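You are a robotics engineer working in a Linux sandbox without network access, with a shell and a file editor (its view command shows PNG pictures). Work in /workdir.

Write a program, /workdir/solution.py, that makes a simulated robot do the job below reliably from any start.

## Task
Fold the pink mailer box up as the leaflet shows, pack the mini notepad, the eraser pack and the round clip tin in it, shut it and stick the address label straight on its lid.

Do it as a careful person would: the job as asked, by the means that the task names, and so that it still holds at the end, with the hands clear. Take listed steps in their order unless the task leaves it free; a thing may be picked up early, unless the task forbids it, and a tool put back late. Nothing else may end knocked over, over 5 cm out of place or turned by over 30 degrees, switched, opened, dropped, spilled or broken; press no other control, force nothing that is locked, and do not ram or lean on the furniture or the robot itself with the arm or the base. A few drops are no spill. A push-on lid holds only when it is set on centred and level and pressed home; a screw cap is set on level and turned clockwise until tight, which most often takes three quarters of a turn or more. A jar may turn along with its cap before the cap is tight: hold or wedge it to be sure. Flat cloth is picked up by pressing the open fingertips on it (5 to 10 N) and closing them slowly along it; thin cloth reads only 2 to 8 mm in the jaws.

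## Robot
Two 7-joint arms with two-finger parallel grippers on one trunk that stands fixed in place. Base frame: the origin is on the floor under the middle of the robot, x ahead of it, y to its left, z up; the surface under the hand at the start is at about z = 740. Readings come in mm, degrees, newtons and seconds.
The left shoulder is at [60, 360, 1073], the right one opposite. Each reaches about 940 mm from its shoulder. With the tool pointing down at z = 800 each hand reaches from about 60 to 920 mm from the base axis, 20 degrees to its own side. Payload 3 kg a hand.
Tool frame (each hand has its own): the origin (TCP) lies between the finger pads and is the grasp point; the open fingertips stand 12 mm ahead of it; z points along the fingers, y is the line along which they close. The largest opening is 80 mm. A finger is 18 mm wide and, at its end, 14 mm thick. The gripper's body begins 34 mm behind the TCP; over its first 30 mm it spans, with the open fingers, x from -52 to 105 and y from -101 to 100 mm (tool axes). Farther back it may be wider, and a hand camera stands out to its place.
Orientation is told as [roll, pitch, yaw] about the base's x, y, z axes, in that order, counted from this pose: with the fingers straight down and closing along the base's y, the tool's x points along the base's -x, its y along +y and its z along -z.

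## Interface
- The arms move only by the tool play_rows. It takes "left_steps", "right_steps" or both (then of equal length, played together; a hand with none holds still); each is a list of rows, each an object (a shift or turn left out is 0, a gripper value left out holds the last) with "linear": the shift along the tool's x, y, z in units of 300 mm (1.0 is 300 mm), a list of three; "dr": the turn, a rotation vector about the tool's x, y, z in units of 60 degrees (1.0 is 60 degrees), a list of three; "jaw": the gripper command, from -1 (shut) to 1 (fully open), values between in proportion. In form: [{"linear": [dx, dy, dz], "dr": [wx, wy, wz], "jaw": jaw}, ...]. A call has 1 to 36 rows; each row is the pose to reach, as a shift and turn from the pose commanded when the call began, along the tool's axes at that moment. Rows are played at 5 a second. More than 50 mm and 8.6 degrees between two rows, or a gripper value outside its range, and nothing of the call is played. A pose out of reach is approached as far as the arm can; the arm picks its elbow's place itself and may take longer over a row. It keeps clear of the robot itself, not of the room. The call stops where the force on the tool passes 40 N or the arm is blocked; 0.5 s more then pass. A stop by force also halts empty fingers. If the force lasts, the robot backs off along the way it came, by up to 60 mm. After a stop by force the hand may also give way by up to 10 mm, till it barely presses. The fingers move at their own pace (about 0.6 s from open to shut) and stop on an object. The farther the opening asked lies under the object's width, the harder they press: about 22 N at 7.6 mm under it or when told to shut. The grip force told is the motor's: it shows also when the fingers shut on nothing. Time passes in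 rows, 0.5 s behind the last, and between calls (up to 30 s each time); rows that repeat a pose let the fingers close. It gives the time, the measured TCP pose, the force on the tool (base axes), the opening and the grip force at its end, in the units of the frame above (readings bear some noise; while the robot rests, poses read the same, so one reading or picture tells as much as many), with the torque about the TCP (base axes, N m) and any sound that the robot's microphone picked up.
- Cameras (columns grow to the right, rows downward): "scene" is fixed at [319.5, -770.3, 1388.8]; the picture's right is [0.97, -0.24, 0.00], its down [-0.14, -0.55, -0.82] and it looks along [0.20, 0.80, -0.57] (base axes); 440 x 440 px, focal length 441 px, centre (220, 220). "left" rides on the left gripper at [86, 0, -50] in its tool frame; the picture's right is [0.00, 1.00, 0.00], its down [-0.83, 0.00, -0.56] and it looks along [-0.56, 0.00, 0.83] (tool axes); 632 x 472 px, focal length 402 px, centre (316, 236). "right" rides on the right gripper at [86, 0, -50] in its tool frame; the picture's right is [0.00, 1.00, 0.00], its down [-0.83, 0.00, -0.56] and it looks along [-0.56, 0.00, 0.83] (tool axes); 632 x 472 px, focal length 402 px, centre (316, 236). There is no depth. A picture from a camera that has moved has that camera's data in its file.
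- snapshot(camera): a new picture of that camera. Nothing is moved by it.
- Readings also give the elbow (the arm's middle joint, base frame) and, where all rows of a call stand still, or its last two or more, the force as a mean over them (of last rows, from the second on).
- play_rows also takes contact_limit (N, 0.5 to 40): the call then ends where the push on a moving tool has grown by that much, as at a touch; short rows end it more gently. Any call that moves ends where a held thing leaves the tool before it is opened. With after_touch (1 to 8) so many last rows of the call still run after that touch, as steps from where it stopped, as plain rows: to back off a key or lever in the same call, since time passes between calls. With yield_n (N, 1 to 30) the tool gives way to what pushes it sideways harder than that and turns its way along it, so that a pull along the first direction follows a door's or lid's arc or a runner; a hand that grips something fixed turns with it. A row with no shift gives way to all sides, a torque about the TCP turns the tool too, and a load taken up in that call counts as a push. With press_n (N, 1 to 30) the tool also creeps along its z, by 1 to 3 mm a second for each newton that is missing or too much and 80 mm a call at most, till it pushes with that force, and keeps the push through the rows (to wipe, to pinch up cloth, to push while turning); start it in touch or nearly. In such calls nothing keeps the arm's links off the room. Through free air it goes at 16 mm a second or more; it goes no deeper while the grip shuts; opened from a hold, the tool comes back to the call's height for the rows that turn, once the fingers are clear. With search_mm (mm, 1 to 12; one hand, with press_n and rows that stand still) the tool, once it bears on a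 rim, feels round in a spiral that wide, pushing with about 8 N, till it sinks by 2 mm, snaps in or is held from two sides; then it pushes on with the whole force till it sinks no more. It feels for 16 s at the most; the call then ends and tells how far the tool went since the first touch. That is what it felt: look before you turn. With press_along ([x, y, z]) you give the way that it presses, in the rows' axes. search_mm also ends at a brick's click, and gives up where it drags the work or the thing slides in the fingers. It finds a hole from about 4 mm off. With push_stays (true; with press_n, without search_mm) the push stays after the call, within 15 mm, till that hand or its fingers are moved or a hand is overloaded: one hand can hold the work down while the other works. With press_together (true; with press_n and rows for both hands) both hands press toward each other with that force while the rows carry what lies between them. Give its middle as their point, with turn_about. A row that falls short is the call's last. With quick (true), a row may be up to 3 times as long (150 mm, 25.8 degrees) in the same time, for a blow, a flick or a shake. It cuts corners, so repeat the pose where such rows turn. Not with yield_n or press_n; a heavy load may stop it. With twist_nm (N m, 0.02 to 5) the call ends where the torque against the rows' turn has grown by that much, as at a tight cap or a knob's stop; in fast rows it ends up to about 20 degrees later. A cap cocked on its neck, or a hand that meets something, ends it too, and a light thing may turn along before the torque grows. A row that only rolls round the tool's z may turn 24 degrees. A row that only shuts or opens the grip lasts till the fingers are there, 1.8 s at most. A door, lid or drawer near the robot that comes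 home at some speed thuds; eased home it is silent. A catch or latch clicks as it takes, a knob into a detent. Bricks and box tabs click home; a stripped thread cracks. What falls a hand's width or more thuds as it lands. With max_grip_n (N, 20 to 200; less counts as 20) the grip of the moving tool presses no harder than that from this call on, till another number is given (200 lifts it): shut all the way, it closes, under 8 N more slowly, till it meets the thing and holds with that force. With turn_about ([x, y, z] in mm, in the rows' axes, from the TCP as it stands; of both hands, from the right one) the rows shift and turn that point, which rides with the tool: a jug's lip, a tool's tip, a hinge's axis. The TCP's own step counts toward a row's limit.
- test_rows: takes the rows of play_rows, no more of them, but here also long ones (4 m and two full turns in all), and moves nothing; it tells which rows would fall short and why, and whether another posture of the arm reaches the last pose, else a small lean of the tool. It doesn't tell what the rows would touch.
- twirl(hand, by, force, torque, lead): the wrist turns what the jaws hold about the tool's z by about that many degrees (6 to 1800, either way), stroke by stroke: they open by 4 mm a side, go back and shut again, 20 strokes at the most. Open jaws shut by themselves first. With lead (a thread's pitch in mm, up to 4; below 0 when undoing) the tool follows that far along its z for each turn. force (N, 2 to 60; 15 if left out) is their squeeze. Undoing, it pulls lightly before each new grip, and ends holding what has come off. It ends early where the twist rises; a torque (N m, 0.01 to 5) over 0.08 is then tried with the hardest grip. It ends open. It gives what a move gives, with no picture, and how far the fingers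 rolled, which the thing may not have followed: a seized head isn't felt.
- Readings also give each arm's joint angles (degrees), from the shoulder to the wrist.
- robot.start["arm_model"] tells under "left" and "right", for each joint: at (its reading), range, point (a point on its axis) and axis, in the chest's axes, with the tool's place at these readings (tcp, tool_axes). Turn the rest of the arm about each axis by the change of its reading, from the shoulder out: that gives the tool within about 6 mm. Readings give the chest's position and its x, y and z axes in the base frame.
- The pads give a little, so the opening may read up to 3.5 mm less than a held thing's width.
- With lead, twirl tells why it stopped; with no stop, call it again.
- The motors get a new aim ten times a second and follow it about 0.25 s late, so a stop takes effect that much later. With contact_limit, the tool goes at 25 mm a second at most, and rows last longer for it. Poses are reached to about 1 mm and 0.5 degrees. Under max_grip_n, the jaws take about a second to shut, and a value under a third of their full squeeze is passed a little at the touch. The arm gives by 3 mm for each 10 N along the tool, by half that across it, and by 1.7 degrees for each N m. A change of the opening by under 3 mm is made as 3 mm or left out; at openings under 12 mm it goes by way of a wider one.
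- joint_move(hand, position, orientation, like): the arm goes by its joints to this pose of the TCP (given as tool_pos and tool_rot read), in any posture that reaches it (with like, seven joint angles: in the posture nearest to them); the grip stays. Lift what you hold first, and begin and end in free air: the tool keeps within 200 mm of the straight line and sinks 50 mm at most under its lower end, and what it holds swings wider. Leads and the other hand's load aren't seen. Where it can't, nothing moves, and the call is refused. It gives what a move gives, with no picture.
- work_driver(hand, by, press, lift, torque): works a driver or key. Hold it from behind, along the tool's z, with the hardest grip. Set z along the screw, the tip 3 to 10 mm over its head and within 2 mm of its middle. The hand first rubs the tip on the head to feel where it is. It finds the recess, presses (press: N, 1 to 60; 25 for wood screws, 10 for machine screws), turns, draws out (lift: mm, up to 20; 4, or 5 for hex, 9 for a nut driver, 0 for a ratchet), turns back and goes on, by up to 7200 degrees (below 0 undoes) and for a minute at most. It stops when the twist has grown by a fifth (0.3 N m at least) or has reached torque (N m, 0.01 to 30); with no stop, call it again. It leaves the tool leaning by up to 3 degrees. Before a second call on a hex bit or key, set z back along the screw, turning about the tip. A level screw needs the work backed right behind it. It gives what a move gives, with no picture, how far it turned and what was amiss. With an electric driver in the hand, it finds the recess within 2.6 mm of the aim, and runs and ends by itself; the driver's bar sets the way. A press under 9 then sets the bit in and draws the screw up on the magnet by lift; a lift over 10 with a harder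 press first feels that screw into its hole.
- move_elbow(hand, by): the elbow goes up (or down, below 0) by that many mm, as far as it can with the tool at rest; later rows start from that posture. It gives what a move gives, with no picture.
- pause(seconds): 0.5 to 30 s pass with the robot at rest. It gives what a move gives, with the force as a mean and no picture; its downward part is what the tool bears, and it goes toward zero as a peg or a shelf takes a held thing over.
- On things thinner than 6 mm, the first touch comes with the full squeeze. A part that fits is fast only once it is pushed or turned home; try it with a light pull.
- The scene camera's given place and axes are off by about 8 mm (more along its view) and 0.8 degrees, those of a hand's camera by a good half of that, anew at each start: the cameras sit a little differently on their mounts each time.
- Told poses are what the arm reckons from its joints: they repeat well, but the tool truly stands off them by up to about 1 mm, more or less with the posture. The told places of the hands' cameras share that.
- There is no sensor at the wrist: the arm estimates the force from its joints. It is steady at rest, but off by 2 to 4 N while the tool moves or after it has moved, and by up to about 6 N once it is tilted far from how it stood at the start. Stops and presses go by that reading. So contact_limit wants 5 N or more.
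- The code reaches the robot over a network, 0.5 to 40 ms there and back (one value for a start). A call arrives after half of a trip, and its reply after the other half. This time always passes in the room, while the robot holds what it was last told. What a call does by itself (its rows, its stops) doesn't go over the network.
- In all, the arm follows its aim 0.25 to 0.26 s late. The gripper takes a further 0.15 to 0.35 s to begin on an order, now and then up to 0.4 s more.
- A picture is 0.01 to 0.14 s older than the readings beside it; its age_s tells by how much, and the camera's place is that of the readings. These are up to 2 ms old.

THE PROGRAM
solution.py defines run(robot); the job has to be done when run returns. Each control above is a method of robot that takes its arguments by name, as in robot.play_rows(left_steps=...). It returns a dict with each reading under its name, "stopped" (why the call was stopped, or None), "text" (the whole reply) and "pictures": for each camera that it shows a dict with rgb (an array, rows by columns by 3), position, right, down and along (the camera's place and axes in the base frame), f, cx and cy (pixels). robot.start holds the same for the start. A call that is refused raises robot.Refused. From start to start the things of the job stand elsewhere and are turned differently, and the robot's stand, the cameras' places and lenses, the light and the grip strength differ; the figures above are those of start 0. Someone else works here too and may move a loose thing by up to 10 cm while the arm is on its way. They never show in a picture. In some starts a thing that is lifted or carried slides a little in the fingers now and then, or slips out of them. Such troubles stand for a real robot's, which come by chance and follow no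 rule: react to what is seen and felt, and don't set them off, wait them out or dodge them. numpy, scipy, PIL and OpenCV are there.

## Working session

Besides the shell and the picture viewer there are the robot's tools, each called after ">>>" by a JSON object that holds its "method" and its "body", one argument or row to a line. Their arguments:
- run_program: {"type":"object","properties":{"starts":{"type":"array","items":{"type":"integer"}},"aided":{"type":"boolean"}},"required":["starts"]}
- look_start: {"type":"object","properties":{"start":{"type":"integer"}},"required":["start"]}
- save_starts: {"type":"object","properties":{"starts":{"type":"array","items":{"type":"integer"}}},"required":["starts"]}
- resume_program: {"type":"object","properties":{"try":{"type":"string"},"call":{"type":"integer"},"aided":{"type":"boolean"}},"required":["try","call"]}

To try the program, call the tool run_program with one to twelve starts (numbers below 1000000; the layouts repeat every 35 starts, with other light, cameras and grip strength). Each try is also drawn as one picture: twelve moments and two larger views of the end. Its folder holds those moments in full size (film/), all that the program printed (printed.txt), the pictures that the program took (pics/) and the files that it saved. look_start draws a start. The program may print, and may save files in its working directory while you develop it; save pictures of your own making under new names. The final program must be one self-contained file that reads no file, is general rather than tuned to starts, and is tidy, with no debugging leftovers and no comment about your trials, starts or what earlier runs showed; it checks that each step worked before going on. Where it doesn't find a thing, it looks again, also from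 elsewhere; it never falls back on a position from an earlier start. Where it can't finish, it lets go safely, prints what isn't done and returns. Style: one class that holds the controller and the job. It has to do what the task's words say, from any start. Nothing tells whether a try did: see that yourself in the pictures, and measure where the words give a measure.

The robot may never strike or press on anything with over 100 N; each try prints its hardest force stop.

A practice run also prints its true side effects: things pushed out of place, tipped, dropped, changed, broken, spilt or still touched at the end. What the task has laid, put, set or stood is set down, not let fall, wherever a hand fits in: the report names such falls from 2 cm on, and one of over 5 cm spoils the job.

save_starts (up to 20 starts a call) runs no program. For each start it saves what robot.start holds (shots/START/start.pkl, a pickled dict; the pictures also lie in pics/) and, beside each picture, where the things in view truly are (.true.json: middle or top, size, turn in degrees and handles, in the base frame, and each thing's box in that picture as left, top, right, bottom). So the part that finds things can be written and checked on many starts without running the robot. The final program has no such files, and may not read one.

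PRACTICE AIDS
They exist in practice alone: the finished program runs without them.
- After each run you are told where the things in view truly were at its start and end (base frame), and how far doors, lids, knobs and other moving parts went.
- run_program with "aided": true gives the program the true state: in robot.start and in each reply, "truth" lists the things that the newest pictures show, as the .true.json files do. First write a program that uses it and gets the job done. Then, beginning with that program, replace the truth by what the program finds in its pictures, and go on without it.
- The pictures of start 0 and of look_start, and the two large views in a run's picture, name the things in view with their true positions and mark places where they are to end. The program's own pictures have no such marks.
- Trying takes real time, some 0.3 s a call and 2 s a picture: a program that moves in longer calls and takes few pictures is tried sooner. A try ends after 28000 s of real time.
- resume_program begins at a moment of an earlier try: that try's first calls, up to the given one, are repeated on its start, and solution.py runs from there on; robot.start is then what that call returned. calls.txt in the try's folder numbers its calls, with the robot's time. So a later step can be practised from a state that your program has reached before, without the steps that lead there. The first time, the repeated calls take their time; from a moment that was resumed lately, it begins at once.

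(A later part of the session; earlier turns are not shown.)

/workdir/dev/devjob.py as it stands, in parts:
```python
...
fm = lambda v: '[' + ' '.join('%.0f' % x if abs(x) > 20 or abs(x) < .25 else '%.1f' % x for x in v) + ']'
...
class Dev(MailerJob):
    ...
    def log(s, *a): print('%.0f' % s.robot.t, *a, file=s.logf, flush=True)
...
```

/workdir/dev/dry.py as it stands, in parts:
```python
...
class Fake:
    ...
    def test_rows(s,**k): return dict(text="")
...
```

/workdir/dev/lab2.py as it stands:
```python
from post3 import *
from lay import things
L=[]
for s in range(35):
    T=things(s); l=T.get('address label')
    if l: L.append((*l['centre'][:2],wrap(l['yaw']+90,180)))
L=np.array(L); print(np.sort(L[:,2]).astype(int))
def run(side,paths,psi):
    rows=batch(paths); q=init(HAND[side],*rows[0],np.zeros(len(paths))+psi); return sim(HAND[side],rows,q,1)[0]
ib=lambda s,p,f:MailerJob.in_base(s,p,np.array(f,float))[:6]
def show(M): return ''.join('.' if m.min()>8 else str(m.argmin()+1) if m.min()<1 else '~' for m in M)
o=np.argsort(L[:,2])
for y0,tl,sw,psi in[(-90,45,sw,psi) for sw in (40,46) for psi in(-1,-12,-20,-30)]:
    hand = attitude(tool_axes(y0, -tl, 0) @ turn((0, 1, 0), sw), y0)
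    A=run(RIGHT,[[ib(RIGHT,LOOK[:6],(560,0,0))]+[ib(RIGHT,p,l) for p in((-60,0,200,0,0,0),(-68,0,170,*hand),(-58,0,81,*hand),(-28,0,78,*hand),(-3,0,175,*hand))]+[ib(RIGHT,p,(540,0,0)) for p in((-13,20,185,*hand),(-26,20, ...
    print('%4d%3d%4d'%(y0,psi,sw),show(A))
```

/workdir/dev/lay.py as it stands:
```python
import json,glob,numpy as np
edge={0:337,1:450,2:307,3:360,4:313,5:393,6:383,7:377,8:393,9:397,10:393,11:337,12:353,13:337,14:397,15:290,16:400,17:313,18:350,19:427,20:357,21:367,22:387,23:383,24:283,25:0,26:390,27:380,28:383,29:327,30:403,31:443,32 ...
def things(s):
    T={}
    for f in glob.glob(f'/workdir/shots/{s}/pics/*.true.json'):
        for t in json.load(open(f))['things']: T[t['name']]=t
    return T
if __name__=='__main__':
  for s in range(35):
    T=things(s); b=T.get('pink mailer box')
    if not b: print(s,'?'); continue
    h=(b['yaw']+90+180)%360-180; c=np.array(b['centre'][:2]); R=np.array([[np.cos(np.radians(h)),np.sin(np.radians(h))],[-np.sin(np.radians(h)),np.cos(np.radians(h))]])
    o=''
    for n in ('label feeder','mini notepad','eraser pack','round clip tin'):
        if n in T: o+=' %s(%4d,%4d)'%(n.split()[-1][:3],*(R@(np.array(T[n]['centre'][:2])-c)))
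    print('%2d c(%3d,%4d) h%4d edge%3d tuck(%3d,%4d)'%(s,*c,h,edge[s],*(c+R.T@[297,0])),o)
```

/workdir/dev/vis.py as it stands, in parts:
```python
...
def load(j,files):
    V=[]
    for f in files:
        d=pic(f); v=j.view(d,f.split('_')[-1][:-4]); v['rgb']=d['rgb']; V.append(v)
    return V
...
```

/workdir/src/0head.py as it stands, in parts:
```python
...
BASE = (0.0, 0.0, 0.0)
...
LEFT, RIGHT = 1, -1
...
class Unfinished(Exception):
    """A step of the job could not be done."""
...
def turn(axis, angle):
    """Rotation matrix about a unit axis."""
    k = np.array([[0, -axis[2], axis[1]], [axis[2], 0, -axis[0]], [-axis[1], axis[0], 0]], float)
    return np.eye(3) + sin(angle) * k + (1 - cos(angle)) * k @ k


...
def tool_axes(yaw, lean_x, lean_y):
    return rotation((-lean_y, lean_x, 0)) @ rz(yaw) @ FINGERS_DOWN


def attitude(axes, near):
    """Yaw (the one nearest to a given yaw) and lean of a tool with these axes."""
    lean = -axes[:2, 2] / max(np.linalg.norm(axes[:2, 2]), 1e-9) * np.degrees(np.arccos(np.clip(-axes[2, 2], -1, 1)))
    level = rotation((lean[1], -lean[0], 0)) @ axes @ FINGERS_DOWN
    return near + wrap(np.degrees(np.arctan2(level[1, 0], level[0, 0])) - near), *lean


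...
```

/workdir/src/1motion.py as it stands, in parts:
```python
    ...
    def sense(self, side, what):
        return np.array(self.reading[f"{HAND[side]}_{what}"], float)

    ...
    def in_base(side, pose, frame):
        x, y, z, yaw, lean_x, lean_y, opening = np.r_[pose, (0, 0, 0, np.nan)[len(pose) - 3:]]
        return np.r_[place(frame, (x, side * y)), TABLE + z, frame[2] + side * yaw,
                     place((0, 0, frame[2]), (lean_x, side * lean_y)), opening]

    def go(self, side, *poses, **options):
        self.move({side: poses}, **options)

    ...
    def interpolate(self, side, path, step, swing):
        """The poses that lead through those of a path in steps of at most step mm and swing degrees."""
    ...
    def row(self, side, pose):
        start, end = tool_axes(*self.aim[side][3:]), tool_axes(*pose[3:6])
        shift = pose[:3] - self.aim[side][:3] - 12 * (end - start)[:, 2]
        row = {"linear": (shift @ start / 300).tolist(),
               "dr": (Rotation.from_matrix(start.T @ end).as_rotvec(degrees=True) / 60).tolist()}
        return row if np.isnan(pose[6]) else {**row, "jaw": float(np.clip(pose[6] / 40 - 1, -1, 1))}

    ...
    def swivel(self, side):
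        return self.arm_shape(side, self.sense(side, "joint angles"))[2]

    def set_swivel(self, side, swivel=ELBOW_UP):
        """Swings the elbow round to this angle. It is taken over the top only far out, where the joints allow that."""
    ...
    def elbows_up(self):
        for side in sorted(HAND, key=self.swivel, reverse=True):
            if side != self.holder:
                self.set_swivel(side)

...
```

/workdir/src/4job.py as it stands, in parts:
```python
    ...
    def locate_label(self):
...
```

```bash
cd /workdir && cat src/1motion.py; cat dev/lab3.py
```

```text
    # ------------------------------------------------------------------ moving the arms

    def sense(self, side, what):
        return np.array(self.reading[f"{HAND[side]}_{what}"], float)

    def measured(self, side, near):
        """The hand's pose in the base frame, as the arm reports it."""
        axes = Rotation.from_euler("xyz", self.sense(side, "tool_rot"), degrees=True).as_matrix() @ FINGERS_DOWN
        return np.r_[self.sense(side, "tool_pos") + 12 * axes[:, 2], attitude(axes, near)]

    def here(self, side, frame=None):
        """The hand's pose as hand poses are written, in the box frame unless another is given."""
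        frame = self.box if frame is None else np.array(frame)
        pose = self.measured(side, self.aim[side][3])
        pose = np.r_[within(frame, pose[:2]), pose[2] - TABLE, pose[3] - frame[2], within(frame * (0, 0, 1), pose[4:])]
        return pose * (1, side, 1, side, 1, side)

    @staticmethod
    def in_base(side, pose, frame):
        x, y, z, yaw, lean_x, lean_y, opening = np.r_[pose, (0, 0, 0, np.nan)[len(pose) - 3:]]
        return np.r_[place(frame, (x, side * y)), TABLE + z, frame[2] + side * yaw,
                     place((0, 0, frame[2]), (lean_x, side * lean_y)), opening]

    def go(self, side, *poses, **options):
        self.move({side: poses}, **options)

    def move(self, paths, frame=None, jaw=None, push=None, **options):
        """Takes each hand through its poses. push: the way in which a call with press_n presses."""
        frame = self.box if frame is None else frame
        paths = {side: np.array([self.in_base(side, pose, frame) for pose in poses]) for side, poses in paths.items()}
        for side, path in paths.items():
            if jaw is not None:
                path[:, 6] = jaw
            if push is not None:
                direction = rz(frame[2]) @ np.multiply(push, (1, side, 1))
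                options["press_along"] = (direction @ tool_axes(*self.aim[side][3:])).tolist()
        self.follow(paths, **options)

    def interpolate(self, side, path, step, swing):
        """The poses that lead through those of a path in steps of at most step mm and swing degrees."""
        poses = []
        for start, end in zip([self.aim[side], *path], path):
            start = np.r_[start[:6], end[6]]
            angle = abs(end[3] - start[3]) + np.linalg.norm(end[4:6] - start[4:6])
            count = max((np.linalg.norm(end[:3] - start[:3]) + 0.21 * angle) / step, angle / swing, 1)
            poses += list(np.linspace(start, end, int(np.ceil(count)) + 1)[1:])
        return poses

    def can_reach(self, side, *legs):
        """Whether a hand could go through the poses of these legs, each of which is a frame and poses in it."""
        path = [self.in_base(side, pose, frame) for frame, poses in legs for pose in poses]
        rows = [self.row(side, pose) for pose in self.interpolate(side, path, 70, 15)[:36]]
        reply = self.robot.test_rows(**{HAND[side] + "_steps": rows})
        return shortfall(reply["text"]) < 3

    def follow(self, paths, step=40.0, swing=7.0, hold=0, carrying=False, jolts=1, **options):
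        """Plays poses of the base frame.

        A slow or pressing move is meant to be in touch, and goes on after so many jolts that stop it."""
        if self.holder in paths:
            self.holder = None
        rows = {side: self.interpolate(side, path, step, swing) for side, path in paths.items()}
        count = max(map(len, rows.values())) + hold
        rows = {side: part + part[-1:] * (count - len(part)) for side, part in rows.items()}
        for first in range(0, count, 36):
            last = min(first + 36, count) - 1
            self.reading = self.robot.play_rows(**options, **{
                HAND[side] + "_steps": [self.row(side, pose) for pose in rows[side][first:last + 1]] for side in rows})
            text, stopped = self.reading["text"], self.reading["stopped"] or ""
            self.clicks += text.count("click")
            ended = re.search(r"row (\d+)", stopped) or re.search(r"out of reach.*?row (\d+)", text)
            last = min(first + int(ended.group(1)) - 1, last) if ended else last
            for side in rows:
                end = rows[side][last][:6]
                now = self.measured(side, (self.aim[side][3] + end[3]) / 2)
                astray = np.linalg.norm((now - end)[:3]) > 2 and np.linalg.norm(self.sense(side, "wrist_force")) < 5
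                lost = stopped or ended or "press_n" in options
                self.aim[side] = now if lost or astray or end[2] > TABLE + 135 else end
            if "contact_limit" in options and "force" in stopped:
                break
            jolt = "passed its limit" in stopped and jolts > 0 and (step <= 6 or "press_n" in options)
            slid = "held thing left" in stopped and not carrying
            if stopped and not jolt and not slid or shortfall(text) > 8:
                raise Stuck(stopped or "a pose is out of reach")
            if stopped or ended and last + 1 < count:
                rest = {side: rows[side][min(last + (not jolt), count - 1):] for side in rows}
                step = step if jolt else min(step + 10, 45)
                self.follow(rest, step, swing, hold * jolt, carrying, jolts - jolt, **options)
                break

    def row(self, side, pose):
        start, end = tool_axes(*self.aim[side][3:]), tool_axes(*pose[3:6])
        shift = pose[:3] - self.aim[side][:3] - 12 * (end - start)[:, 2]
        row = {"linear": (shift @ start / 300).tolist(),
               "dr": (Rotation.from_matrix(start.T @ end).as_rotvec(degrees=True) / 60).tolist()}
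        return row if np.isnan(pose[6]) else {**row, "jaw": float(np.clip(pose[6] / 40 - 1, -1, 1))}

    def rise(self, side, height):
        pose = self.here(side)
        offset = self.in_base(side, pose, self.box)[:2] - SHOULDER * (1, side)
        spot = SHOULDER * (1, side) + offset * np.clip(1, *np.divide((335, 740), np.linalg.norm(offset)))
        if pose[2] < height - 5:
            self.go(side, (*within(self.box, spot) * (1, side), height, *pose[3:]))

    def park(self, side):
        """Takes a raised hand out to its own side, where it leaves room for the other arm."""
        self.go(side, (560, max(330, side * self.box[1] + 290), 275, -45, 0, 0), frame=BASE, hold=1)

    def hold_down(self, side, pose, force=25):
        """Comes down on the box at a pose and leaves the hand pressing there."""
        self.go(side, (*pose[:2], pose[2] + 10, *pose[3:]), step=25)
        self.go(side, pose, step=5)
        self.go(side, pose, hold=6, press_n=force, push_stays=True, push=(0, 0, -1))
        self.holder = side

    def let_go(self, *shifts):
        """Lifts the holding hand off the box by these shifts, and then clear of it."""
        side, self.holder = self.holder, None
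        if side:
            pose = self.here(side)
            self.go(side, *[pose + np.r_[shift, 0, 0, 0] for shift in shifts or [(-3, 0, 100)]])

    def arm_shape(self, side, joints):
        """TCP, tool axes and swivel (the elbow's angle inward from straight up) at these joint angles."""
        model = self.arm_model[HAND[side]]
        matrix, shift, points = np.eye(3), np.zeros(3), []
        for zero, point, axis, angle in zip(model["at"], np.array(model["point"]), np.array(model["axis"]), joints):
            points.append(matrix @ point + shift)
            matrix = matrix @ rotation(axis * (angle - zero))
            shift = points[-1] - matrix @ point
        line, elbow = points[5] - points[1], points[3] - points[1]
        inward = np.cross(line, (0, 0, 1))
        up = np.cross(inward, line) / np.linalg.norm(line)
        swivel = np.degrees(np.arctan2(side * elbow @ inward, elbow @ up))
        return matrix @ model["tcp"] + shift, matrix @ np.array(model["tool_axes"]).T, swivel

    def swivel(self, side):
        return self.arm_shape(side, self.sense(side, "joint angles"))[2]

    def set_swivel(self, side, swivel=ELBOW_UP):
        """Swings the elbow round to this angle. It is taken over the top only far out, where the joints allow that."""
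        start, twist = self.swivel(side), abs(self.sense(side, "joint angles")[2])
        if abs(start - swivel) < 12 and (swivel or twist < 15):
            return
        if start * np.sign(swivel) > 20 or not swivel and twist < 50:
            self.go(side, LOOK, frame=self.outlook(), hold=1)
        else:
            self.rise(side, 230)
            self.go(side, (660, max(400, side * self.box[1] + 330), 230), frame=BASE, hold=1)
        joints = self.sense(side, "joint angles")
        tcp, axes, start = self.arm_shape(side, joints)
        pose = {"position": self.sense(side, "tool_pos").tolist(), "orientation": self.sense(side, "tool_rot").tolist()}

        def misfit(joints, angle):
            now = self.arm_shape(side, joints)
            return np.r_[(now[0] - tcp) / 5, Rotation.from_matrix(now[1] @ axes.T).as_rotvec(degrees=True),
                         now[2] - angle if angle else joints[2]]

        for angle in np.linspace(start, swivel, int(abs(swivel - start) / 25) + 2)[1:]:
            for _ in range(10):
                error = misfit(joints, angle)
                slopes = np.array([misfit(joints + step, angle) - error for step in np.eye(7) * 0.01]).T * 100
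                change = np.linalg.solve(slopes.T @ slopes + 1e-3 * np.eye(7), -slopes.T @ error)
                joints = joints + change * min(1, 20 / max(abs(change).max(), 1e-6))
            if joints[1] < 0 and abs(joints[0]) > 100:
                joints[:3] = wrap(joints[:3] * (1, -1, 1) + (180, 0, 180))
            try:
                self.reading = self.robot.joint_move(hand=HAND[side], like=joints.tolist(), **pose)
            except self.robot.Refused:
                break
        self.aim[side] = self.measured(side, 0)
        self.go(side, LOOK, frame=self.outlook())

    def elbows_up(self):
        for side in sorted(HAND, key=self.swivel, reverse=True):
            if side != self.holder:
                self.set_swivel(side)

    def outlook(self):
        """The frame in which the hands take up their places for looking at the box."""
        x, y = self.box[:2] if abs(self.box[2]) < 35 else place(self.box, (60, 0))
        return max(x, 450), np.clip(y, -60, 60), np.clip(self.box[2], -15, 15) * (abs(self.box[2]) < 35)

exec(open('dev/lab2.py').read().split('for y0,tl')[0])
K=L[o][-12:]; print(K.T.astype(int))
for y0,tl,sw in((-90,45,40),(-90,45,50),(-90,45,55),(-90,40,55),(-90,38,60)):
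    hand = attitude(tool_axes(y0, -tl, 0) @ turn((0, 1, 0), sw), y0)
    for P in (((-60,0,110,*hand),(-58,0,81,*hand),(-28,0,78,*hand),(-8,0,123,*hand)),((-8,0,123,*hand),(-3,0,175,*hand))):
        A=run(RIGHT,[[ib(RIGHT,p,l) for p in P] for l in K],0)
        print('%4d%3d%4d'%(y0,tl,sw),' '.join('%3.0f/%d'%(m.min(),m.argmin()+1) for m in A))
```

```bash
cd /workdir && cat dev/build.py; cat dev/e3.py | head -30; cat dev/f.sh; grep -v can_reach runs/090_start2/log.txt | sed -n 1,22p | cut -c1-230
```

```text
"""build.py final | truth|vision [last_step] [run step]"""
import os,sys,glob,pickle,base64,zlib,py_compile
src=lambda pat:''.join(open(f).read() for f in sorted(glob.glob('/workdir/src/'+pat)))
a=sys.argv[1:]
if a[0]=='final': s=src('*.py')
else:
    st=[]
    for r,k in zip(a[2::2],a[3::2]):
        raw=pickle.load(open(f'/workdir/runs/{r}/states.pkl','rb'))[int(k)]; st.append(base64.b64encode(raw).decode())
        print('resume',r,'at call',pickle.loads(zlib.decompress(raw))['n'])
    s=src('[0-8]*.py')+f"\nMODE={a[0]!r}; LAST={a[1] if len(a)>1 else 99}; STATE={st!r}\n"+open('/workdir/dev/job1.py').readline()+open('/workdir/dev/devjob.py').read()
if a[0]!='final' and os.environ.get('EXP'): s+=open('/workdir/dev/'+os.environ['EXP']).read()
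open('/workdir/solution.py','w').write(s); py_compile.compile('/workdir/solution.py',doraise=True)
def press_ridge_home(s,side,o):
    if s.clicks: return MailerJob.press_ridge_home(s,side,o)
    s.go(side,(-10,89.8,31,0,0,0,13),hold=5)
    for z in (24,20):
        s.go(side,(-10,89.8,z),step=2,hold=2)
    s.go(side,(-10,89.8,20,0,0,0,0),step=2,hold=6)
    if not s.clicks: s.go(side,(-10,89.8,17),step=2,hold=3)
    s.go(side,(-10,89.8,31),step=3)
Dev.press_ridge_home=press_ridge_home
#!/bin/bash
# f.sh run step sedrange dropregex [width]
sed -n "/== step $2 /,/== end $2 /p" /workdir/runs/$1/log.txt | sed -E 's/ ('"$4"')=[-0-9]+//g; s/ s-?[0-9]+ j-?[0-9]+//g; s/-0\b([^.])/0\1/g; s/([0-9])\.0\b/\1/g; s/ 0 0 0\]/]/; s/ (not|era|tin)\[[^]]*\]//g; s/\((left|right) hand\): the//; s/force on the tool changed by as much as was asked/touch/' | cut -d' ' -f3- | sed -n "$3" | cut -c1-${5:-170}
988 == step 18 stick the label on
989 #479 set_swivel:374 l[-25 191 276 -60 -4.9 8.8] F[4.0 -0 1.0] w80.0 g0 s1 j15 lbe=90 lw=90 lr=92 liw=87 lwg=98 rbe=90 rw=90 rr=89 riw=91 rwg=103 box[536 -69 -5.0] not[-1.0 34 11.0 -1.0 0] era[22 -24 11.0 88 0] tin[-25 -28 11.0
991 #481 set_swivel:400 l[-25 191 276 -60 -4.9 8.8] F[2.0 -2.0 1.0] w80.0 g0 s1 j6 lbe=90 lw=90 lr=92 liw=87 lwg=98 rbe=90 rw=90 rr=89 riw=91 rwg=103 box[536 -69 -5.0] not[-1.0 34 11.0 -1.0 0] era[22 -24 11.0 88 0] tin[-25 -28 11.
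993 #482 stick_label:1418 l[40 260 219 -90 -0 30] F[1.0 -4.0 2.0] w80.0 g0 s1 j-5 lbe=90 lw=90 lr=92 liw=87 lwg=98 rbe=90 rw=90 rr=89 riw=91 rwg=103 box[536 -69 -5.0] not[-1.0 34 11.0 -1.0 0] era[22 -24 11.0 88 0] tin[-25 -28 11.0
996 #483 locate_label:1405 r[-187 305 200 10.9 0 -0] F[1.0 -2.0 0] w80.0 g0 s43 j47 l=89 lbe=90 lw=90 lr=92 liw=87 lwg=98 rw=90 rr=89 box[536 -69 -5.0] not[-1.0 34 11.0 -1.0 0] era[22 -24 11.0 88 0] tin[-25 -28 11.0 22 0] lab[-128
1002 #487 stick_label:1423 r[-188 304 125 -56 -20 -61] F[-2.0 -1.0 2.0] w24.6 g0 s89 j117 l=89 lbe=90 lw=90 lr=92 liw=87 lwg=98 rw=90 rwg=103 box[536 -69 -5.0] not[-1.0 34 11.0 -1.0 0] era[22 -24 11.0 88 0] tin[-25 -28 11.0 22 0] 
1003 #488 stick_label:1424 r[-183 306 82 -56 -20 -61] F[-1.0 -2.0 3.0] w24.6 g0 s88 j124 l=89 lbe=90 lw=90 lr=92 liw=87 lwg=98 rw=90 rwg=103 box[536 -69 -5.0] not[-1.0 34 11.0 -1.0 0] era[22 -24 11.0 88 0] tin[-25 -28 11.0 22 0] l
1006 #489 stick_label:1425 r[-154 311 79 -56 -20 -60] F[-4.0 -1.0 2.0] w24.6 g0 s101 j126 lbe=90 lw=90 lr=92 liw=87 lwg=98 rw=90 rwg=103 box[536 -69 -5.0] not[-1.0 34 11.0 -1.0 0] era[22 -24 11.0 88 0] tin[-25 -28 11.0 22 0] lab[-
1007 #490 stick_label:1426 r[-154 311 83 -56 -20 -60] F[-3.0 -1.0 1.0] w12.5 g0 s100 j125 lbe=90 lw=90 lr=92 liw=87 lwg=98 rw=90 rwg=103 box[536 -69 -5.0] not[-1.0 34 11.0 -1.0 0] era[22 -24 11.0 88 0] tin[-25 -28 11.0 22 0] lab[-
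1010 #491 stick_label:1427 r[-153 311 89 -56 -20 -61] F[-2.0 -2.0 3.0] w0.4 g37 s100 j124 lbe=90 lw=90 lr=92 liw=87 lwg=98 rw=90 rwg=103 box[536 -69 -5.0] not[-1.0 34 11.0 -1.0 0] era[22 -24 11.0 88 0] tin[-25 -28 11.0 22 0] lab[-
1012 #493 stick_label:1428 r[-140 314 112 -56 -20 -60] F[-3.0 -1.0 0] w0.4 g38 s102 j121 lbe=90 lw=90 lr=92 liw=87 lwg=98 rw=90 rwg=103 box[536 -69 -5.0] not[-1.0 34 11.0 -1.0 0] era[22 -24 11.0 88 0] tin[-25 -28 11.0 22 0] lab[-1
1014 #495 back_off:1544 l[40 260 219 -90 -0 30] F[3.0 -2.0 0] w80.0 g0 s1 j-5 lbe=90 lw=90 lr=92 liw=87 lwg=98 rw=90 rwg=103 box[536 -69 -5.0] not[-1.0 34 11.0 -1.0 0] era[22 -24 11.0 88 0] tin[-25 -28 11.0 22 0] lab[-113 -318 96 
1015 #496 back_off:1545 l[40 260 275 -90 -0 30] F[2.0 -2.0 -1.0] w80.0 g0 s1 j-6 lbe=90 lw=90 lr=92 liw=87 lwg=98 rw=90 rwg=103 box[536 -69 -5.0] not[-1.0 34 11.0 -1.0 0] era[22 -24 11.0 88 0] tin[-25 -28 11.0 22 0] lab[-113 -318 
1018 #497 park:335 l[-11.2 397 275 -40 -0 -0] F[3.0 -3.0 -0] w80.0 g0 s-1 j-8 f=89 b=91 l=89 t=90 rw=90 rwg=103 box[536 -69 -5.0] not[-1.0 34 11.0 -1.0 0] era[22 -24 11.0 88 0] tin[-25 -28 11.0 22 0] lab[-113 -318 96 -11.0 30]
1018 #498 back_off:1545 r[-140 314 112 -56 -20 -60] F[-2.0 -2.0 2.0] w0.4 g38 s102 j121 f=89 b=91 l=89 t=90 rw=90 rwg=103 box[536 -69 -5.0] not[-1.0 34 11.0 -1.0 0] era[22 -24 11.0 88 0] tin[-25 -28 11.0 22 0] lab[-113 -318 96 -11
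1019 #499 back_off:1545 r[-140 314 112 -56 -20 -60] F[-2.0 -2.0 2.0] w0.4 g38 s102 j121 f=89 b=91 l=89 t=90 rw=90 rwg=103 box[536 -69 -5.0] not[-1.0 34 11.0 -1.0 0] era[22 -24 11.0 88 0] tin[-25 -28 11.0 22 0] lab[-113 -318 96 -11
1020 #500 measure:1508 l[-14.0 363 276 -43 -1.0 1.5] F[2.0 0 -0] w80.0 g0 s-1 j-6 r[-139 314 112 -56 -20 -60] F[-2.0 -2.0 2.0] w80.0 g0 s102 j121 f=89 l=89 t=90 lr=92 rw=90 rwg=103 box[536 -69 -5.0] not[-1.0 34 11.0 -1.0 0] era[22
1022 #502 back_off:1544 l[-14.0 363 275 -43 -1.0 1.5] F[2.0 0 -0] w80.0 g0 s-1 j-6 f=89 l=89 t=90 lr=92 rw=90 rwg=103 box[536 -69 -5.0] not[-1.0 34 11.0 -1.0 0] era[22 -24 11.0 88 0] tin[-25 -28 11.0 22 0] lab[-132 -311 82 -7.0 9.
1023 #503 park:335 l[-12.3 397 275 -40 0.3 0.3] F[1.0 -3.0 1.0] w80.0 g0 s-1 j-8 f=89 b=91 l=89 t=90 rw=90 rwg=103 box[536 -69 -5.0] not[-1.0 34 11.0 -1.0 0] era[22 -24 11.0 88 0] tin[-25 -28 11.0 22 0] lab[-132 -312 82 -7.0 9.0]
1024 #504 back_off:1544 r[-140 314 112 -56 -20 -60] F[-2.0 -2.0 2.0] w80.0 g0 s102 j121 f=89 b=91 l=89 t=90 rw=90 rwg=103 box[536 -69 -5.0] not[-1.0 34 11.0 -1.0 0] era[22 -24 11.0 88 0] tin[-25 -28 11.0 22 0] lab[-132 -312 82 -7.
1025 #505 back_off:1545 r[-140 314 112 -56 -20 -60] F[-2.0 -3.0 2.0] w80.0 g0 s102 j121 f=89 b=91 l=89 t=90 rw=90 rwg=103 box[536 -69 -5.0] not[-1.0 34 11.0 -1.0 0] era[22 -24 11.0 88 0] tin[-25 -28 11.0 22 0] lab[-132 -311 82 -6.
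1026 #506 back_off:1544 r[-140 314 112 -56 -20 -60] F[-2.0 -2.0 2.0] w80.0 g0 s102 j121 f=89 b=91 l=89 t=90 rw=90 rwg=103 box[536 -69 -5.0] not[-1.0 34 11.0 -1.0 0] era[22 -24 11.0 88 0] tin[-25 -28 11.0 22 0] lab[-132 -311 82 -7.
```

```bash
cd /workdir && cat dev/devjob.py | cut -c1-220; python - <<'E'
import pickle,glob
s=pickle.load(open(sorted(glob.glob('shots/*/start.pkl'))[0],'rb'))
print(s['arm_model']['right']['range'])
E
cat dev/lab2.py | head -20
```

```text
# ---- development wrapper
import sys as _sys, pickle as _pickle, base64 as _b64, zlib as _zlib, traceback as _tb, time as _time
fm = lambda v: '[' + ' '.join('%.0f' % x if abs(x) > 20 or abs(x) < .25 else '%.1f' % x for x in v) + ']'
def tname(n):
    return 'pink mailer box ' + {'front': 'front wall', 'back': 'back wall', 'tuck': 'tuck flap'}.get(n, n.replace('t wall', 't outer wall').replace('ridge', 'wall top').replace('wing', 'lid wing'))
short = lambda n: ''.join(w[0] for w in n.split()) + ('g' if 'wing' in n else '')
TN = {'notepad': 'mini notepad', 'eraser pack': 'eraser pack', 'tin': 'round clip tin', 'label': 'address label'}
class Proxy:
    def __init__(s, r): s._r = r; s.told = []; s.n = 0; s.pics = 0; s.truth = {}; s.fresh = {}; s.Refused = r.Refused; s.start = dict(r.start); s.start.setdefault('arm_model', AM); s.t = r.start.get('t', 0)
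    def __getattr__(s, k):
        def f(**a):
            s.n += 1; r = getattr(s._r, k)(**a); s.t = r.get('t', s.t); s.told.append(r.get('text', ''))
            s.fresh = {t['name']: t for t in r.get('truth') or []}; s.truth.update(s.fresh); return r
        return f
KEEP = 'box folds camera_error wood things label edges clutter holder aim clicks stage awkward'.split()
class Dev(MailerJob):
    def __init__(s, robot):
        super().__init__(Proxy(robot)); s.logf = open('log.txt', 'w'); s.k = 0; s.fits = []; s.first = 0; s.states = {}
        if STATE:
            d = min([_pickle.loads(_zlib.decompress(_b64.b64decode(x))) for x in STATE], key=lambda d: sum(np.linalg.norm(d['aim'][h][:3] - s.aim[h][:3]) for h in HAND)); s.first = d.pop('k'); s.robot.n = d.pop('n'); s._
    @property
    def last(s): return LAST if LAST > 0 else s.first - LAST
    def log(s, *a): print('%.0f' % s.robot.t, *a, file=s.logf, flush=True)
    def say(s, *a): print('%.0f' % s.robot.t, *a); s.log('##', *a)
    def tbox(s):
        t = s.robot.truth.get('pink mailer box'); return t and np.r_[t['centre'][:2], wrap(t['yaw'] + 90)]
    def angles(s, T):
        o = ['%s=%.0f' % (short(n), T[tname(n)]['now']) for n in s.folds if tname(n) in T and abs(T[tname(n)]['now']) > 1.5]
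        if 'pink mailer box' in T: o.append('box' + fm(s.tbox()) + ('t%d' % T['pink mailer box']['tilt'] if T['pink mailer box']['tilt'] else ''))
        for n, m in TN.items():
            if s.tbox() is not None and m in T and (n == 'label' and s.folds['lid'] > 45 or n != 'label' and T[m]['centre'][2] > 749):
                o.append(n[:3] + fm(np.r_[within(s.tbox(), np.array(T[m]['centre'][:2])), T[m]['centre'][2] - 740, wrap(T[m]['yaw'] + 90 - s.tbox()[2], 180), T[m]['tilt']]))
        return ' '.join(o)
    def follow(s, paths, *a, **k):
        f = _sys._getframe(1)
        while f.f_code.co_name in ('move', 'go', 'follow', 'carry', 'push', 'visit', 'hold_down', 'rise', 'reach_to'): f = f.f_back
        if _sys._getframe(1).f_code.co_name == 'follow': return super().follow(paths, *a, **k)
        s.robot.told = []
        try: super().follow(paths, *a, **k)
        finally:
            ex = [l[:150].replace('stopped in row', 'row').replace('; the commanded pose', '|').split('|')[0] for l in '\n'.join(s.robot.told).split('\n') if any(w in l for w in ('stopped', 'reach', 'leant', 'heard', 'me
            s.log('#%d %s:%d' % (s.robot.n, f.f_code.co_name, f.f_lineno), *['%s%s F%s w%.1f g%.0f s%.0f j%d' % (HAND[h][0], fm(s.here(h)), fm(np.round(s.sense(h, 'wrist_force'))), s.sense(h, 'width'), s.sense(h, 'grasp_
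            for l in ex:
                if 'as much' not in l and 'click' not in l: print('  !', f.f_code.co_name, f.f_lineno, l)
    def can_reach(s, *a):
        r = super().can_reach(*a); s.log('can_reach', r, s.robot.told[-1][:300].replace('\n', ' ')); return r
    def snap(s, side):
        v = super().snap(side); v['n'] = s.robot.n; v['truth'] = s.robot.fresh; return v
    def fit(s, views, loose=None):
        rec = dict(n=[(v['n'], v['name'], v['position']) for v in views], box=s.box.copy(), folds=dict(s.folds), loose=dict(loose or {}), err=s.camera_error, wood=s.wood, k=s.k, things=dict(s.things), holder=s.holder)
        T = {}
        for v in views: T.update(v['truth'])
        q = 1
        if MODE != 'truth': q = super().fit(views, loose)
        if T and any(tname(n) not in T for n in loose or {}) or T and 'pink mailer box' not in T:
            s.robot.snapshot(camera='scene'); T.update(s.robot.fresh)
        rec['truth'] = T; s.fits.append(rec); _pickle.dump(s.fits, open('fits.pkl', 'wb'))
        if T and MODE == 'truth':
            s.box = s.tbox(); s.folds.update({n: T[tname(n)]['now'] for n in s.folds if tname(n) in T})
            s.things.update({n: np.r_[T[m]['centre'][:2], T[m]['yaw'] + 90] for n, m in TN.items() if m in T and n != 'label'})
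        if MODE == 'truth': s.log('fit', s.angles(T))
        else: s.log('fit %.2f' % q, fm(s.box), *['%s=%.0f' % (short(n), s.folds[n]) for n in loose or {}], '| true', s.angles(T), '| err', fm(wrap(s.box - s.tbox())) if s.tbox() is not None else '')
        s.T = T; return q
    def survey(s):
        if not STATE: super().survey(); s.say('survey', fm(s.box), fm(np.ravel(s.edges)), fm(s.label))
    def plan_route(s, stages):
        r = super().plan_route(stages); s.log('route', *[k[0] + fm(w[-1]) + str(len(w)) for k, w in list(r.items())[::-1]]); return r
    def achieve(s, what, action, done, *a, **k):
        s.k += 1
        if s.k < s.first: return
        if s.k > s.last: raise Unfinished('(dev stop)')
        s.states[s.k] = _zlib.compress(_pickle.dumps(dict({n: getattr(s, n) for n in KEEP if hasattr(s, n)}, k=s.k, n=s.robot.n))); _pickle.dump(s.states, open('states.pkl', 'wb'))
        s.log('== step', s.k, what); s.tries = 0; s.T = {}
        def act(): s.tries += 1; action()
        try: super().achieve(what, act, done, *a, **k)
        finally:
            s.log('== end', s.k, s.angles(s.T))
            if s.tries != 1: print('  step', s.k, what, 'tries', s.tries)
    def back_off(s):
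        if s.k <= s.last: s.robot.snapshot(camera='scene'); super().back_off()
def run(robot):
    j = Dev(robot)
    try: j.work()
    except Exception: print(_tb.format_exc()[-900:])
    print('end t=%.0f step %d' % (j.robot.t, j.k))
[[-164.0, 164.0], [-99.0, 99.0], [-164.0, 164.0], [6.0, 174.0], [-164.0, 164.0], [-33.0, 179.0], [-209.0, 119.0]]
from post3 import *
from lay import things
L=[]
for s in range(35):
    T=things(s); l=T.get('address label')
    if l: L.append((*l['centre'][:2],wrap(l['yaw']+90,180)))
L=np.array(L); print(np.sort(L[:,2]).astype(int))
def run(side,paths,psi):
    rows=batch(paths); q=init(HAND[side],*rows[0],np.zeros(len(paths))+psi); return sim(HAND[side],rows,q,1)[0]
ib=lambda s,p,f:MailerJob.in_base(s,p,np.array(f,float))[:6]
def show(M): return ''.join('.' if m.min()>8 else str(m.argmin()+1) if m.min()<1 else '~' for m in M)
o=np.argsort(L[:,2])
for y0,tl,sw,psi in[(-90,45,sw,psi) for sw in (40,46) for psi in(-1,-12,-20,-30)]:
    hand = attitude(tool_axes(y0, -tl, 0) @ turn((0, 1, 0), sw), y0)
    A=run(RIGHT,[[ib(RIGHT,LOOK[:6],(560,0,0))]+[ib(RIGHT,p,l) for p in((-60,0,200,0,0,0),(-68,0,170,*hand),(-58,0,81,*hand),(-28,0,78,*hand),(-3,0,175,*hand))]+[ib(RIGHT,p,(540,0,0)) for p in((-13,20,185,*hand),(-26,20,85,*hand),(-24,20,79,y0,0,y0/90*sw),(0,20,150,y0,0,y0/90*sw),LOOK[:6])] for l in L[o]],psi)
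    print('%4d%3d%4d'%(y0,psi,sw),show(A))
```

```bash
cd /workdir && cat > dev/e4.py <<'E'

def stick_label(s):
    def pinch(x, y, z, tilt=45):
        return x, y, z, *attitude(tool_axes(yaw, -tilt, 0) @ turn((0, 1, 0), swing), yaw)
    def rep(w): s.log('@', w, 'swivel %.0f' % s.swivel(RIGHT), fm(s.sense(RIGHT, 'joint angles')), fm(s.sense(RIGHT,'elbow')))
    def test(w, *legs):
        path = [s.in_base(RIGHT, pose, frame) for frame, poses in legs for pose in poses]
        t = s.robot.test_rows(right_steps=[s.row(RIGHT, p) for p in s.interpolate(RIGHT, path, 70, 15)[:36]])['text']
        s.log('@ test', w, t[:170].replace('right hand would fall short','').replace('\n',' '))
    s.elbows_up()
    s.go(LEFT, (40, 260, 220, -90, 0, 30))
    s.locate_label(); rep('look')
    for yaw, swing in ((-90, 41), (-90, 51), (-90, 60)):
        try:
            s.go(RIGHT, (560,-300,240,-30,0,0), frame=BASE, hold=1); rep('stage')
            s.set_swivel(RIGHT)
            s.go(RIGHT, (560,-300,240,-30,0,0), frame=BASE, hold=1); rep('stage')
            s.go(RIGHT, pinch(60, 20, 200), frame=s.label, hold=1); rep('turned %d'%swing)
            peel = [pinch(-68, 0, 170), pinch(-58, 0, 78), pinch(-28, 0, 78), pinch(-8, 0, 123), pinch(-3, 0, 175)]
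            test('all', (s.label, peel), (s.box, [pinch(-13, 20, 185), pinch(-26, 20, 86)]))
            s.go(RIGHT, pinch(-68, 0, 170), pinch(-63, 0, 125), frame=s.label, hold=1); rep('above')
            s.reading = s.robot.move_elbow(hand='right', by=200); rep('elbow ' + s.reading['text'][:100])
            test('rest', (s.label, peel[1:]), (s.box, [pinch(-13, 20, 185), pinch(-26, 20, 86)]))
            s.go(RIGHT, pinch(-58, 0, 110), pinch(-28, 0, 110), frame=s.label, step=6, hold=8); rep('low')
            s.go(RIGHT, pinch(-8, 0, 123), pinch(-3, 0, 175), frame=s.label, step=6, hold=1); rep('lift')
            s.go(RIGHT, pinch(-13, 20, 185), step=25); rep('box')
        except Stuck as e: s.log('@ stuck', e); rep('stuck')
    raise Unfinished('x')
Dev.stick_label = stick_label
E
EXP=e4.py python dev/build.py vision 18 088_start2 18
```

```text
resume 088_start2 at call 478
```

>>> {"method": "resume_program", "body": {
  "try": "088_start2",
  "call": 478,
  "aided": true
}}

```text
start 2: the program ran to its end; ended at 1014 s after 16 calls; force stops 0; side effects: none; picture: runs/093_start2/film.png
truly, at the start (base frame, mm): pink mailer box middle [468.0, 29.0, 741.0], turned -83.0 degrees; mini notepad middle [643.0, 296.0, 748.0], turned -14.0 degrees; pink mailer box inside top [472.0, 29.0, 743.0], turned -83.0 degrees; eraser pack middle [541.0, 234.0, 748.0], turned -27.0 degrees; round clip tin middle [554.0, 346.0, 748.0], turned -68.0 degrees; address label middle [381.0, -371.0, 815.0], turned -106.0 degrees; pink mailer box right back ear middle [571.0, -75.0, 741.0], turned to 0.0 degrees (shut 90.0, open 0.0); pink mailer box right outer wall middle [483.0, -98.0, 741.0], turned to -0.0 degrees (shut 90.0, open 0.0); pink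 mailer box right wall top middle [488.0, -136.0, 741.0], turned to 0.0 degrees (shut 90.0, open 0.0); pink mailer box right inner wall middle [492.0, -173.0, 741.0], turned to 0.0 degrees (shut 90.0, open 0.0); pink mailer box right lid wing middle [660.0, -56.0, 741.0], turned to 0.0 degrees (shut 90.0, open 0.0); pink mailer box back wall middle [558.0, 40.0, 741.0], turned to -0.0 degrees (shut 90.0, open 0.0); pink mailer box right front ear middle [393.0, -97.0, 741.0], turned to -0.0 degrees (shut 90.0, open 0.0); pink mailer box lid middle [647.0, 50.0, 741.0], turned to -0.0 degrees (shut 90.0, open 0.0); pink mailer box front wall middle [378.0, 18.0, 741.0], turned to 0.0 degrees (shut 90.0, open 0.0); pink mailer box tuck flap middle [732.0, 61.0, 741.0], turned to -0.0 degrees (shut 90.0, open 0.0)
truly, at the end (base frame, mm): address label middle [381.0, -371.0, 815.0], turned -106.0 degrees; label feeder middle [422.0, -383.0, 777.0], turned -106.0 degrees; pink mailer box right wall top middle [528.0, -159.0, 811.0], turned to 88.8 degrees (shut 90.0, open 0.0); pink mailer box right outer wall middle [527.0, -162.0, 776.0], turned to 89.6 degrees (shut 90.0, open 0.0); pink mailer box right lid wing middle [530.0, -145.0, 785.0], turned to 103.1 degrees (shut 90.0, open 0.0); pink mailer box right inner wall middle [528.0, -155.0, 777.0], turned to 90.6 degrees (shut 90.0, open 0.0); yellow drawer frame middle [520.0, -540.0, 763.0], turned -90.0 degrees; pink mailer box lid middle [536.0, -69.0, 810.0], turned to 89.4 degrees (shut 90.0, open 0.0); purple drawer frame middle [395.0, -540.0, 763.0], turned -90.0 degrees; tower lid middle [645.0, -590.0, 753.0], turned -90.0 degrees; pink mailer box left wall top middle [544.0, 21.0, 810.0], turned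 to 92.0 degrees (shut 90.0, open 0.0); pink mailer box back wall middle [592.0, -74.0, 776.0], turned to 91.1 degrees (shut 90.0, open 0.0); pink mailer box tuck flap middle [482.0, -64.0, 779.0], turned to 90.3 degrees (shut 90.0, open 0.0); green drawer frame middle [520.0, -645.0, 763.0], turned -90.0 degrees; pink mailer box front wall middle [479.0, -64.0, 776.0], turned to 89.2 degrees (shut 90.0, open 0.0); pink mailer box left outer wall middle [545.0, 24.0, 776.0], turned to 89.6 degrees (shut 90.0, open 0.0)
truly, parts that move: pink mailer box right back ear turns from 90 (shut) to 0 (open) degrees: 0 at the start, 0 to 0 on the way, 0 at the end; pink mailer box right outer wall turns from 90 (shut) to 0 (open) degrees: -0 at the start, -0 to 89.6 on the way, 89.6 at the end; pink mailer box right wall top turns from 90 (shut) to 0 (open) degrees: 0 at the start, 0 to 88.8 on the way, 88.8 at the end; pink mailer box right inner wall turns from 90 (shut) to 0 (open) degrees: 0 at the start, 0 to 90.6 on the way, 90.6 at the end; pink mailer box right lid wing turns from 90 (shut) to 0 (open) degrees: 0 at the start, 0 to 103.1 on the way, 103.1 at the end; pink mailer box back wall turns from 90 (shut) to 0 (open) degrees: -0 at the start, -0 to 91.1 on the way, 91.1 at the end; pink mailer box right front ear turns from 90 (shut) to 0 (open) degrees: -0 at the start, -0 to -0 on the way, -0 at the end; pink mailer box lid turns from 90 (shut) to 0 (open) degrees: -0 at the start, -0 to 89.4 on the way, 89.4 at the end
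  ! stick_label 1720 right hand out of reach, approached as far as the arm can: row 14 (row 14: the arm would meet the other arm; short by 34.0 mm and 2.0 degrees)
  ! stick_label 1720 right hand out of reach, approached as far as the arm can: row 1 (row 1: the arm would meet the other arm; short by 38.0 mm and 3.0 degrees)
  ! stick_label 1720 right hand out of reach, approached as far as the arm can: row 1 (row 1: the arm would meet the other arm; short by 38.0 mm and 3.0 degrees)
Not done: x
end t=1014 step 18
```

```bash
cd /workdir && grep '@' runs/093_start2/log.txt | cut -c1-200 | head -5; sed -i 's/(560,-300,240,-30,0,0)/(560,330,240,-30,0,0)/g' dev/e4.py; EXP=e4.py python dev/build.py vision 18 088_start2 18
```

```text
997 @ look swivel 43 [-36 -58 48 174 45 62 -14.9] [-96 -170 1288]
1002 @ stuck a pose is out of reach
1002 @ stuck swivel 43 [-78 -46 111 98 46 70 3.7] [83 -101 1270]
1002 @ stuck a pose is out of reach
1002 @ stuck swivel 43 [-78 -46 111 98 46 70 3.6] [83 -101 1270]
resume 088_start2 at call 478
```

>>> {"method": "resume_program", "body": {
  "try": "088_start2",
  "call": 478,
  "aided": true
}}

```text
start 2: the program ran to its end; ended at 1091 s after 52 calls; force stops 0; side effects: none; picture: runs/094_start2/film.png
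truly, at the start (base frame, mm): pink mailer box middle [468.0, 29.0, 741.0], turned -83.0 degrees; mini notepad middle [643.0, 296.0, 748.0], turned -14.0 degrees; pink mailer box inside top [472.0, 29.0, 743.0], turned -83.0 degrees; eraser pack middle [541.0, 234.0, 748.0], turned -27.0 degrees; round clip tin middle [554.0, 346.0, 748.0], turned -68.0 degrees; address label middle [381.0, -371.0, 815.0], turned -106.0 degrees; pink mailer box right back ear middle [571.0, -75.0, 741.0], turned to 0.0 degrees (shut 90.0, open 0.0); pink mailer box right outer wall middle [483.0, -98.0, 741.0], turned to -0.0 degrees (shut 90.0, open 0.0); pink mailer box right wall top middle [488.0, -136.0, 741.0], turned to 0.0 degrees (shut 90.0, open 0.0); pink mailer box right inner wall middle [492.0, -173.0, 741.0], turned to 0.0 degrees (shut 90.0, open 0.0); pink mailer box right lid wing middle [660.0, -56.0, 741.0], turned to 0.0 degrees (shut 90.0, open 0.0); pink mailer box back wall middle [558.0, 40.0, 741.0], turned to -0.0 degrees (shut 90.0, open 0.0); pink mailer box right front ear middle [393.0, -97.0, 741.0], turned to -0.0 degrees (shut 90.0, open 0.0); pink mailer box lid middle [647.0, 50.0, 741.0], turned to -0.0 degrees (shut 90.0, open 0.0); pink mailer box front wall middle [378.0, 18.0, 741.0], turned to 0.0 degrees (shut 90.0, open 0.0); pink mailer box tuck flap middle [732.0, 61.0, 741.0], turned to -0.0 degrees (shut 90.0, open 0.0)
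truly, at the end (base frame, mm): address label middle [381.0, -371.0, 815.0], turned -106.0 degrees; label feeder middle [422.0, -383.0, 777.0], turned -106.0 degrees; pink mailer box right wall top middle [528.0, -159.0, 811.0], turned to 88.8 degrees (shut 90.0, open 0.0); pink mailer box right outer wall middle [527.0, -162.0, 776.0], turned to 89.6 degrees (shut 90.0, open 0.0); pink mailer box right lid wing middle [530.0, -145.0, 785.0], turned to 103.1 degrees (shut 90.0, open 0.0); pink mailer box right inner wall middle [528.0, -155.0, 777.0], turned to 90.6 degrees (shut 90.0, open 0.0); yellow drawer frame middle [520.0, -540.0, 763.0], turned -90.0 degrees; pink mailer box lid middle [536.0, -69.0, 810.0], turned to 89.4 degrees (shut 90.0, open 0.0); purple drawer frame middle [395.0, -540.0, 763.0], turned -90.0 degrees; tower lid middle [645.0, -590.0, 753.0], turned -90.0 degrees; pink mailer box left wall top middle [544.0, 21.0, 810.0], turned to 92.0 degrees (shut 90.0, open 0.0); pink mailer box back wall middle [592.0, -74.0, 776.0], turned to 91.1 degrees (shut 90.0, open 0.0); pink mailer box tuck flap middle [482.0, -64.0, 779.0], turned to 90.3 degrees (shut 90.0, open 0.0); pink mailer box front wall middle [479.0, -64.0, 776.0], turned to 89.2 degrees (shut 90.0, open 0.0); green drawer frame middle [520.0, -645.0, 763.0], turned -90.0 degrees; pink mailer box left outer wall middle [545.0, 24.0, 776.0], turned to 89.6 degrees (shut 90.0, open 0.0)
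truly, parts that move: pink mailer box right back ear turns from 90 (shut) to 0 (open) degrees: 0 at the start, 0 to 0 on the way, 0 at the end; pink mailer box right outer wall turns from 90 (shut) to 0 (open) degrees: -0 at the start, -0 to 89.6 on the way, 89.6 at the end; pink mailer box right wall top turns from 90 (shut) to 0 (open) degrees: 0 at the start, 0 to 88.8 on the way, 88.8 at the end; pink mailer box right inner wall turns from 90 (shut) to 0 (open) degrees: 0 at the start, 0 to 90.6 on the way, 90.6 at the end; pink mailer box right lid wing turns from 90 (shut) to 0 (open) degrees: 0 at the start, 0 to 103.1 on the way, 103.1 at the end; pink mailer box back wall turns from 90 (shut) to 0 (open) degrees: -0 at the start, -0 to 91.1 on the way, 91.1 at the end; pink mailer box right front ear turns from 90 (shut) to 0 (open) degrees: -0 at the start, -0 to -0 on the way, -0 at the end; pink mailer box lid turns from 90 (shut) to 0 (open) degrees: -0 at the start, -0 to 89.4 on the way, 89.4 at the end
Not done: x
end t=1091 step 18
```

```bash
cd /workdir && grep '@' runs/094_start2/log.txt | cut -c1-220
```

```text
997 @ look swivel 43 [-36 -58 48 174 45 62 -14.8] [-96 -170 1288]
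999 @ stage swivel 7 [-70 -6.9 74 133 8.5 49 -33] [130 -320 1390]
1008 @ stage swivel 0 [-3.4 -2.1 6.8 134 0.4 48 -27] [131 -354 1392]
1011 @ turned 41 swivel 6 [-9.8 -15.5 24 162 -74 53 17.4] [54 -325 1398]
1011 @ test all every row is in reach
1014 @ above swivel -7 [73 -10.4 -40 172 -72 68 41] [112 -370 1395]
1015 @ elbow t: 1015.2
1015 @ test rest every row is in reach
1019 @ low swivel -1 [70 -1.5 -42 167 -76 61 41] [130 -329 1391]
1022 @ lift swivel -13 [67 -19.6 -42 167 -78 74 29] [92 -426 1391]
1026 @ box swivel 12 [77 23 -31 121 -50 66 11.8] [143 -185 1336]
1029 @ stage swivel -2 [54 -3.1 -50 134 -2.7 48 -25] [132 -369 1391]
1038 @ stage swivel 0 [-2.4 -2.0 5.8 134 0.8 49 -27] [131 -355 1392]
1041 @ turned 51 swivel 3 [-3.3 -7.2 22 157 -70 68 20.0] [98 -331 1396]
1041 @ test all every row is in reach
1043 @ above swivel 0 [5.9 -0.3 32 166 -60 70 38] [124 -310 1389]
1044 @ elbow t: 1043.6
1044 @ test rest every row is in reach
1048 @ low swivel -3 [3.2 6.5 28 161 -68 71 40] [166 -316 1379]
1051 @ lift swivel 3 [2.8 -7.6 27 162 -63 70 26] [89 -321 1396]
1054 @ box swivel -17 [19.5 31 34 111 -66 96 20] [253 -243 1309]
1058 @ stage swivel 1 [-15.6 -2.0 19.0 133 1.1 49 -27] [132 -352 1392]
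1064 @ stage swivel -0 [5.1 -2.1 -1.7 134 0 49 -27] [131 -356 1392]
1067 @ turned 60 swivel -0 [8.5 0.3 13.2 151 -66 79 22] [139 -329 1389]
1067 @ test all every row is in reach
1069 @ above swivel -3 [16.8 7.5 21 159 -56 79 39] [164 -298 1376]
1070 @ elbow t: 1069.6
1070 @ test rest every row is in reach
1074 @ low swivel -4 [14.8 12.9 17.5 155 -61 79 39] [196 -298 1364]
1077 @ lift swivel -0 [13.7 0.8 17.1 156 -59 81 28] [135 -317 1388]
1080 @ box swivel -13 [31 35 22 103 -60 103 18.1] [253 -206 1286]
```

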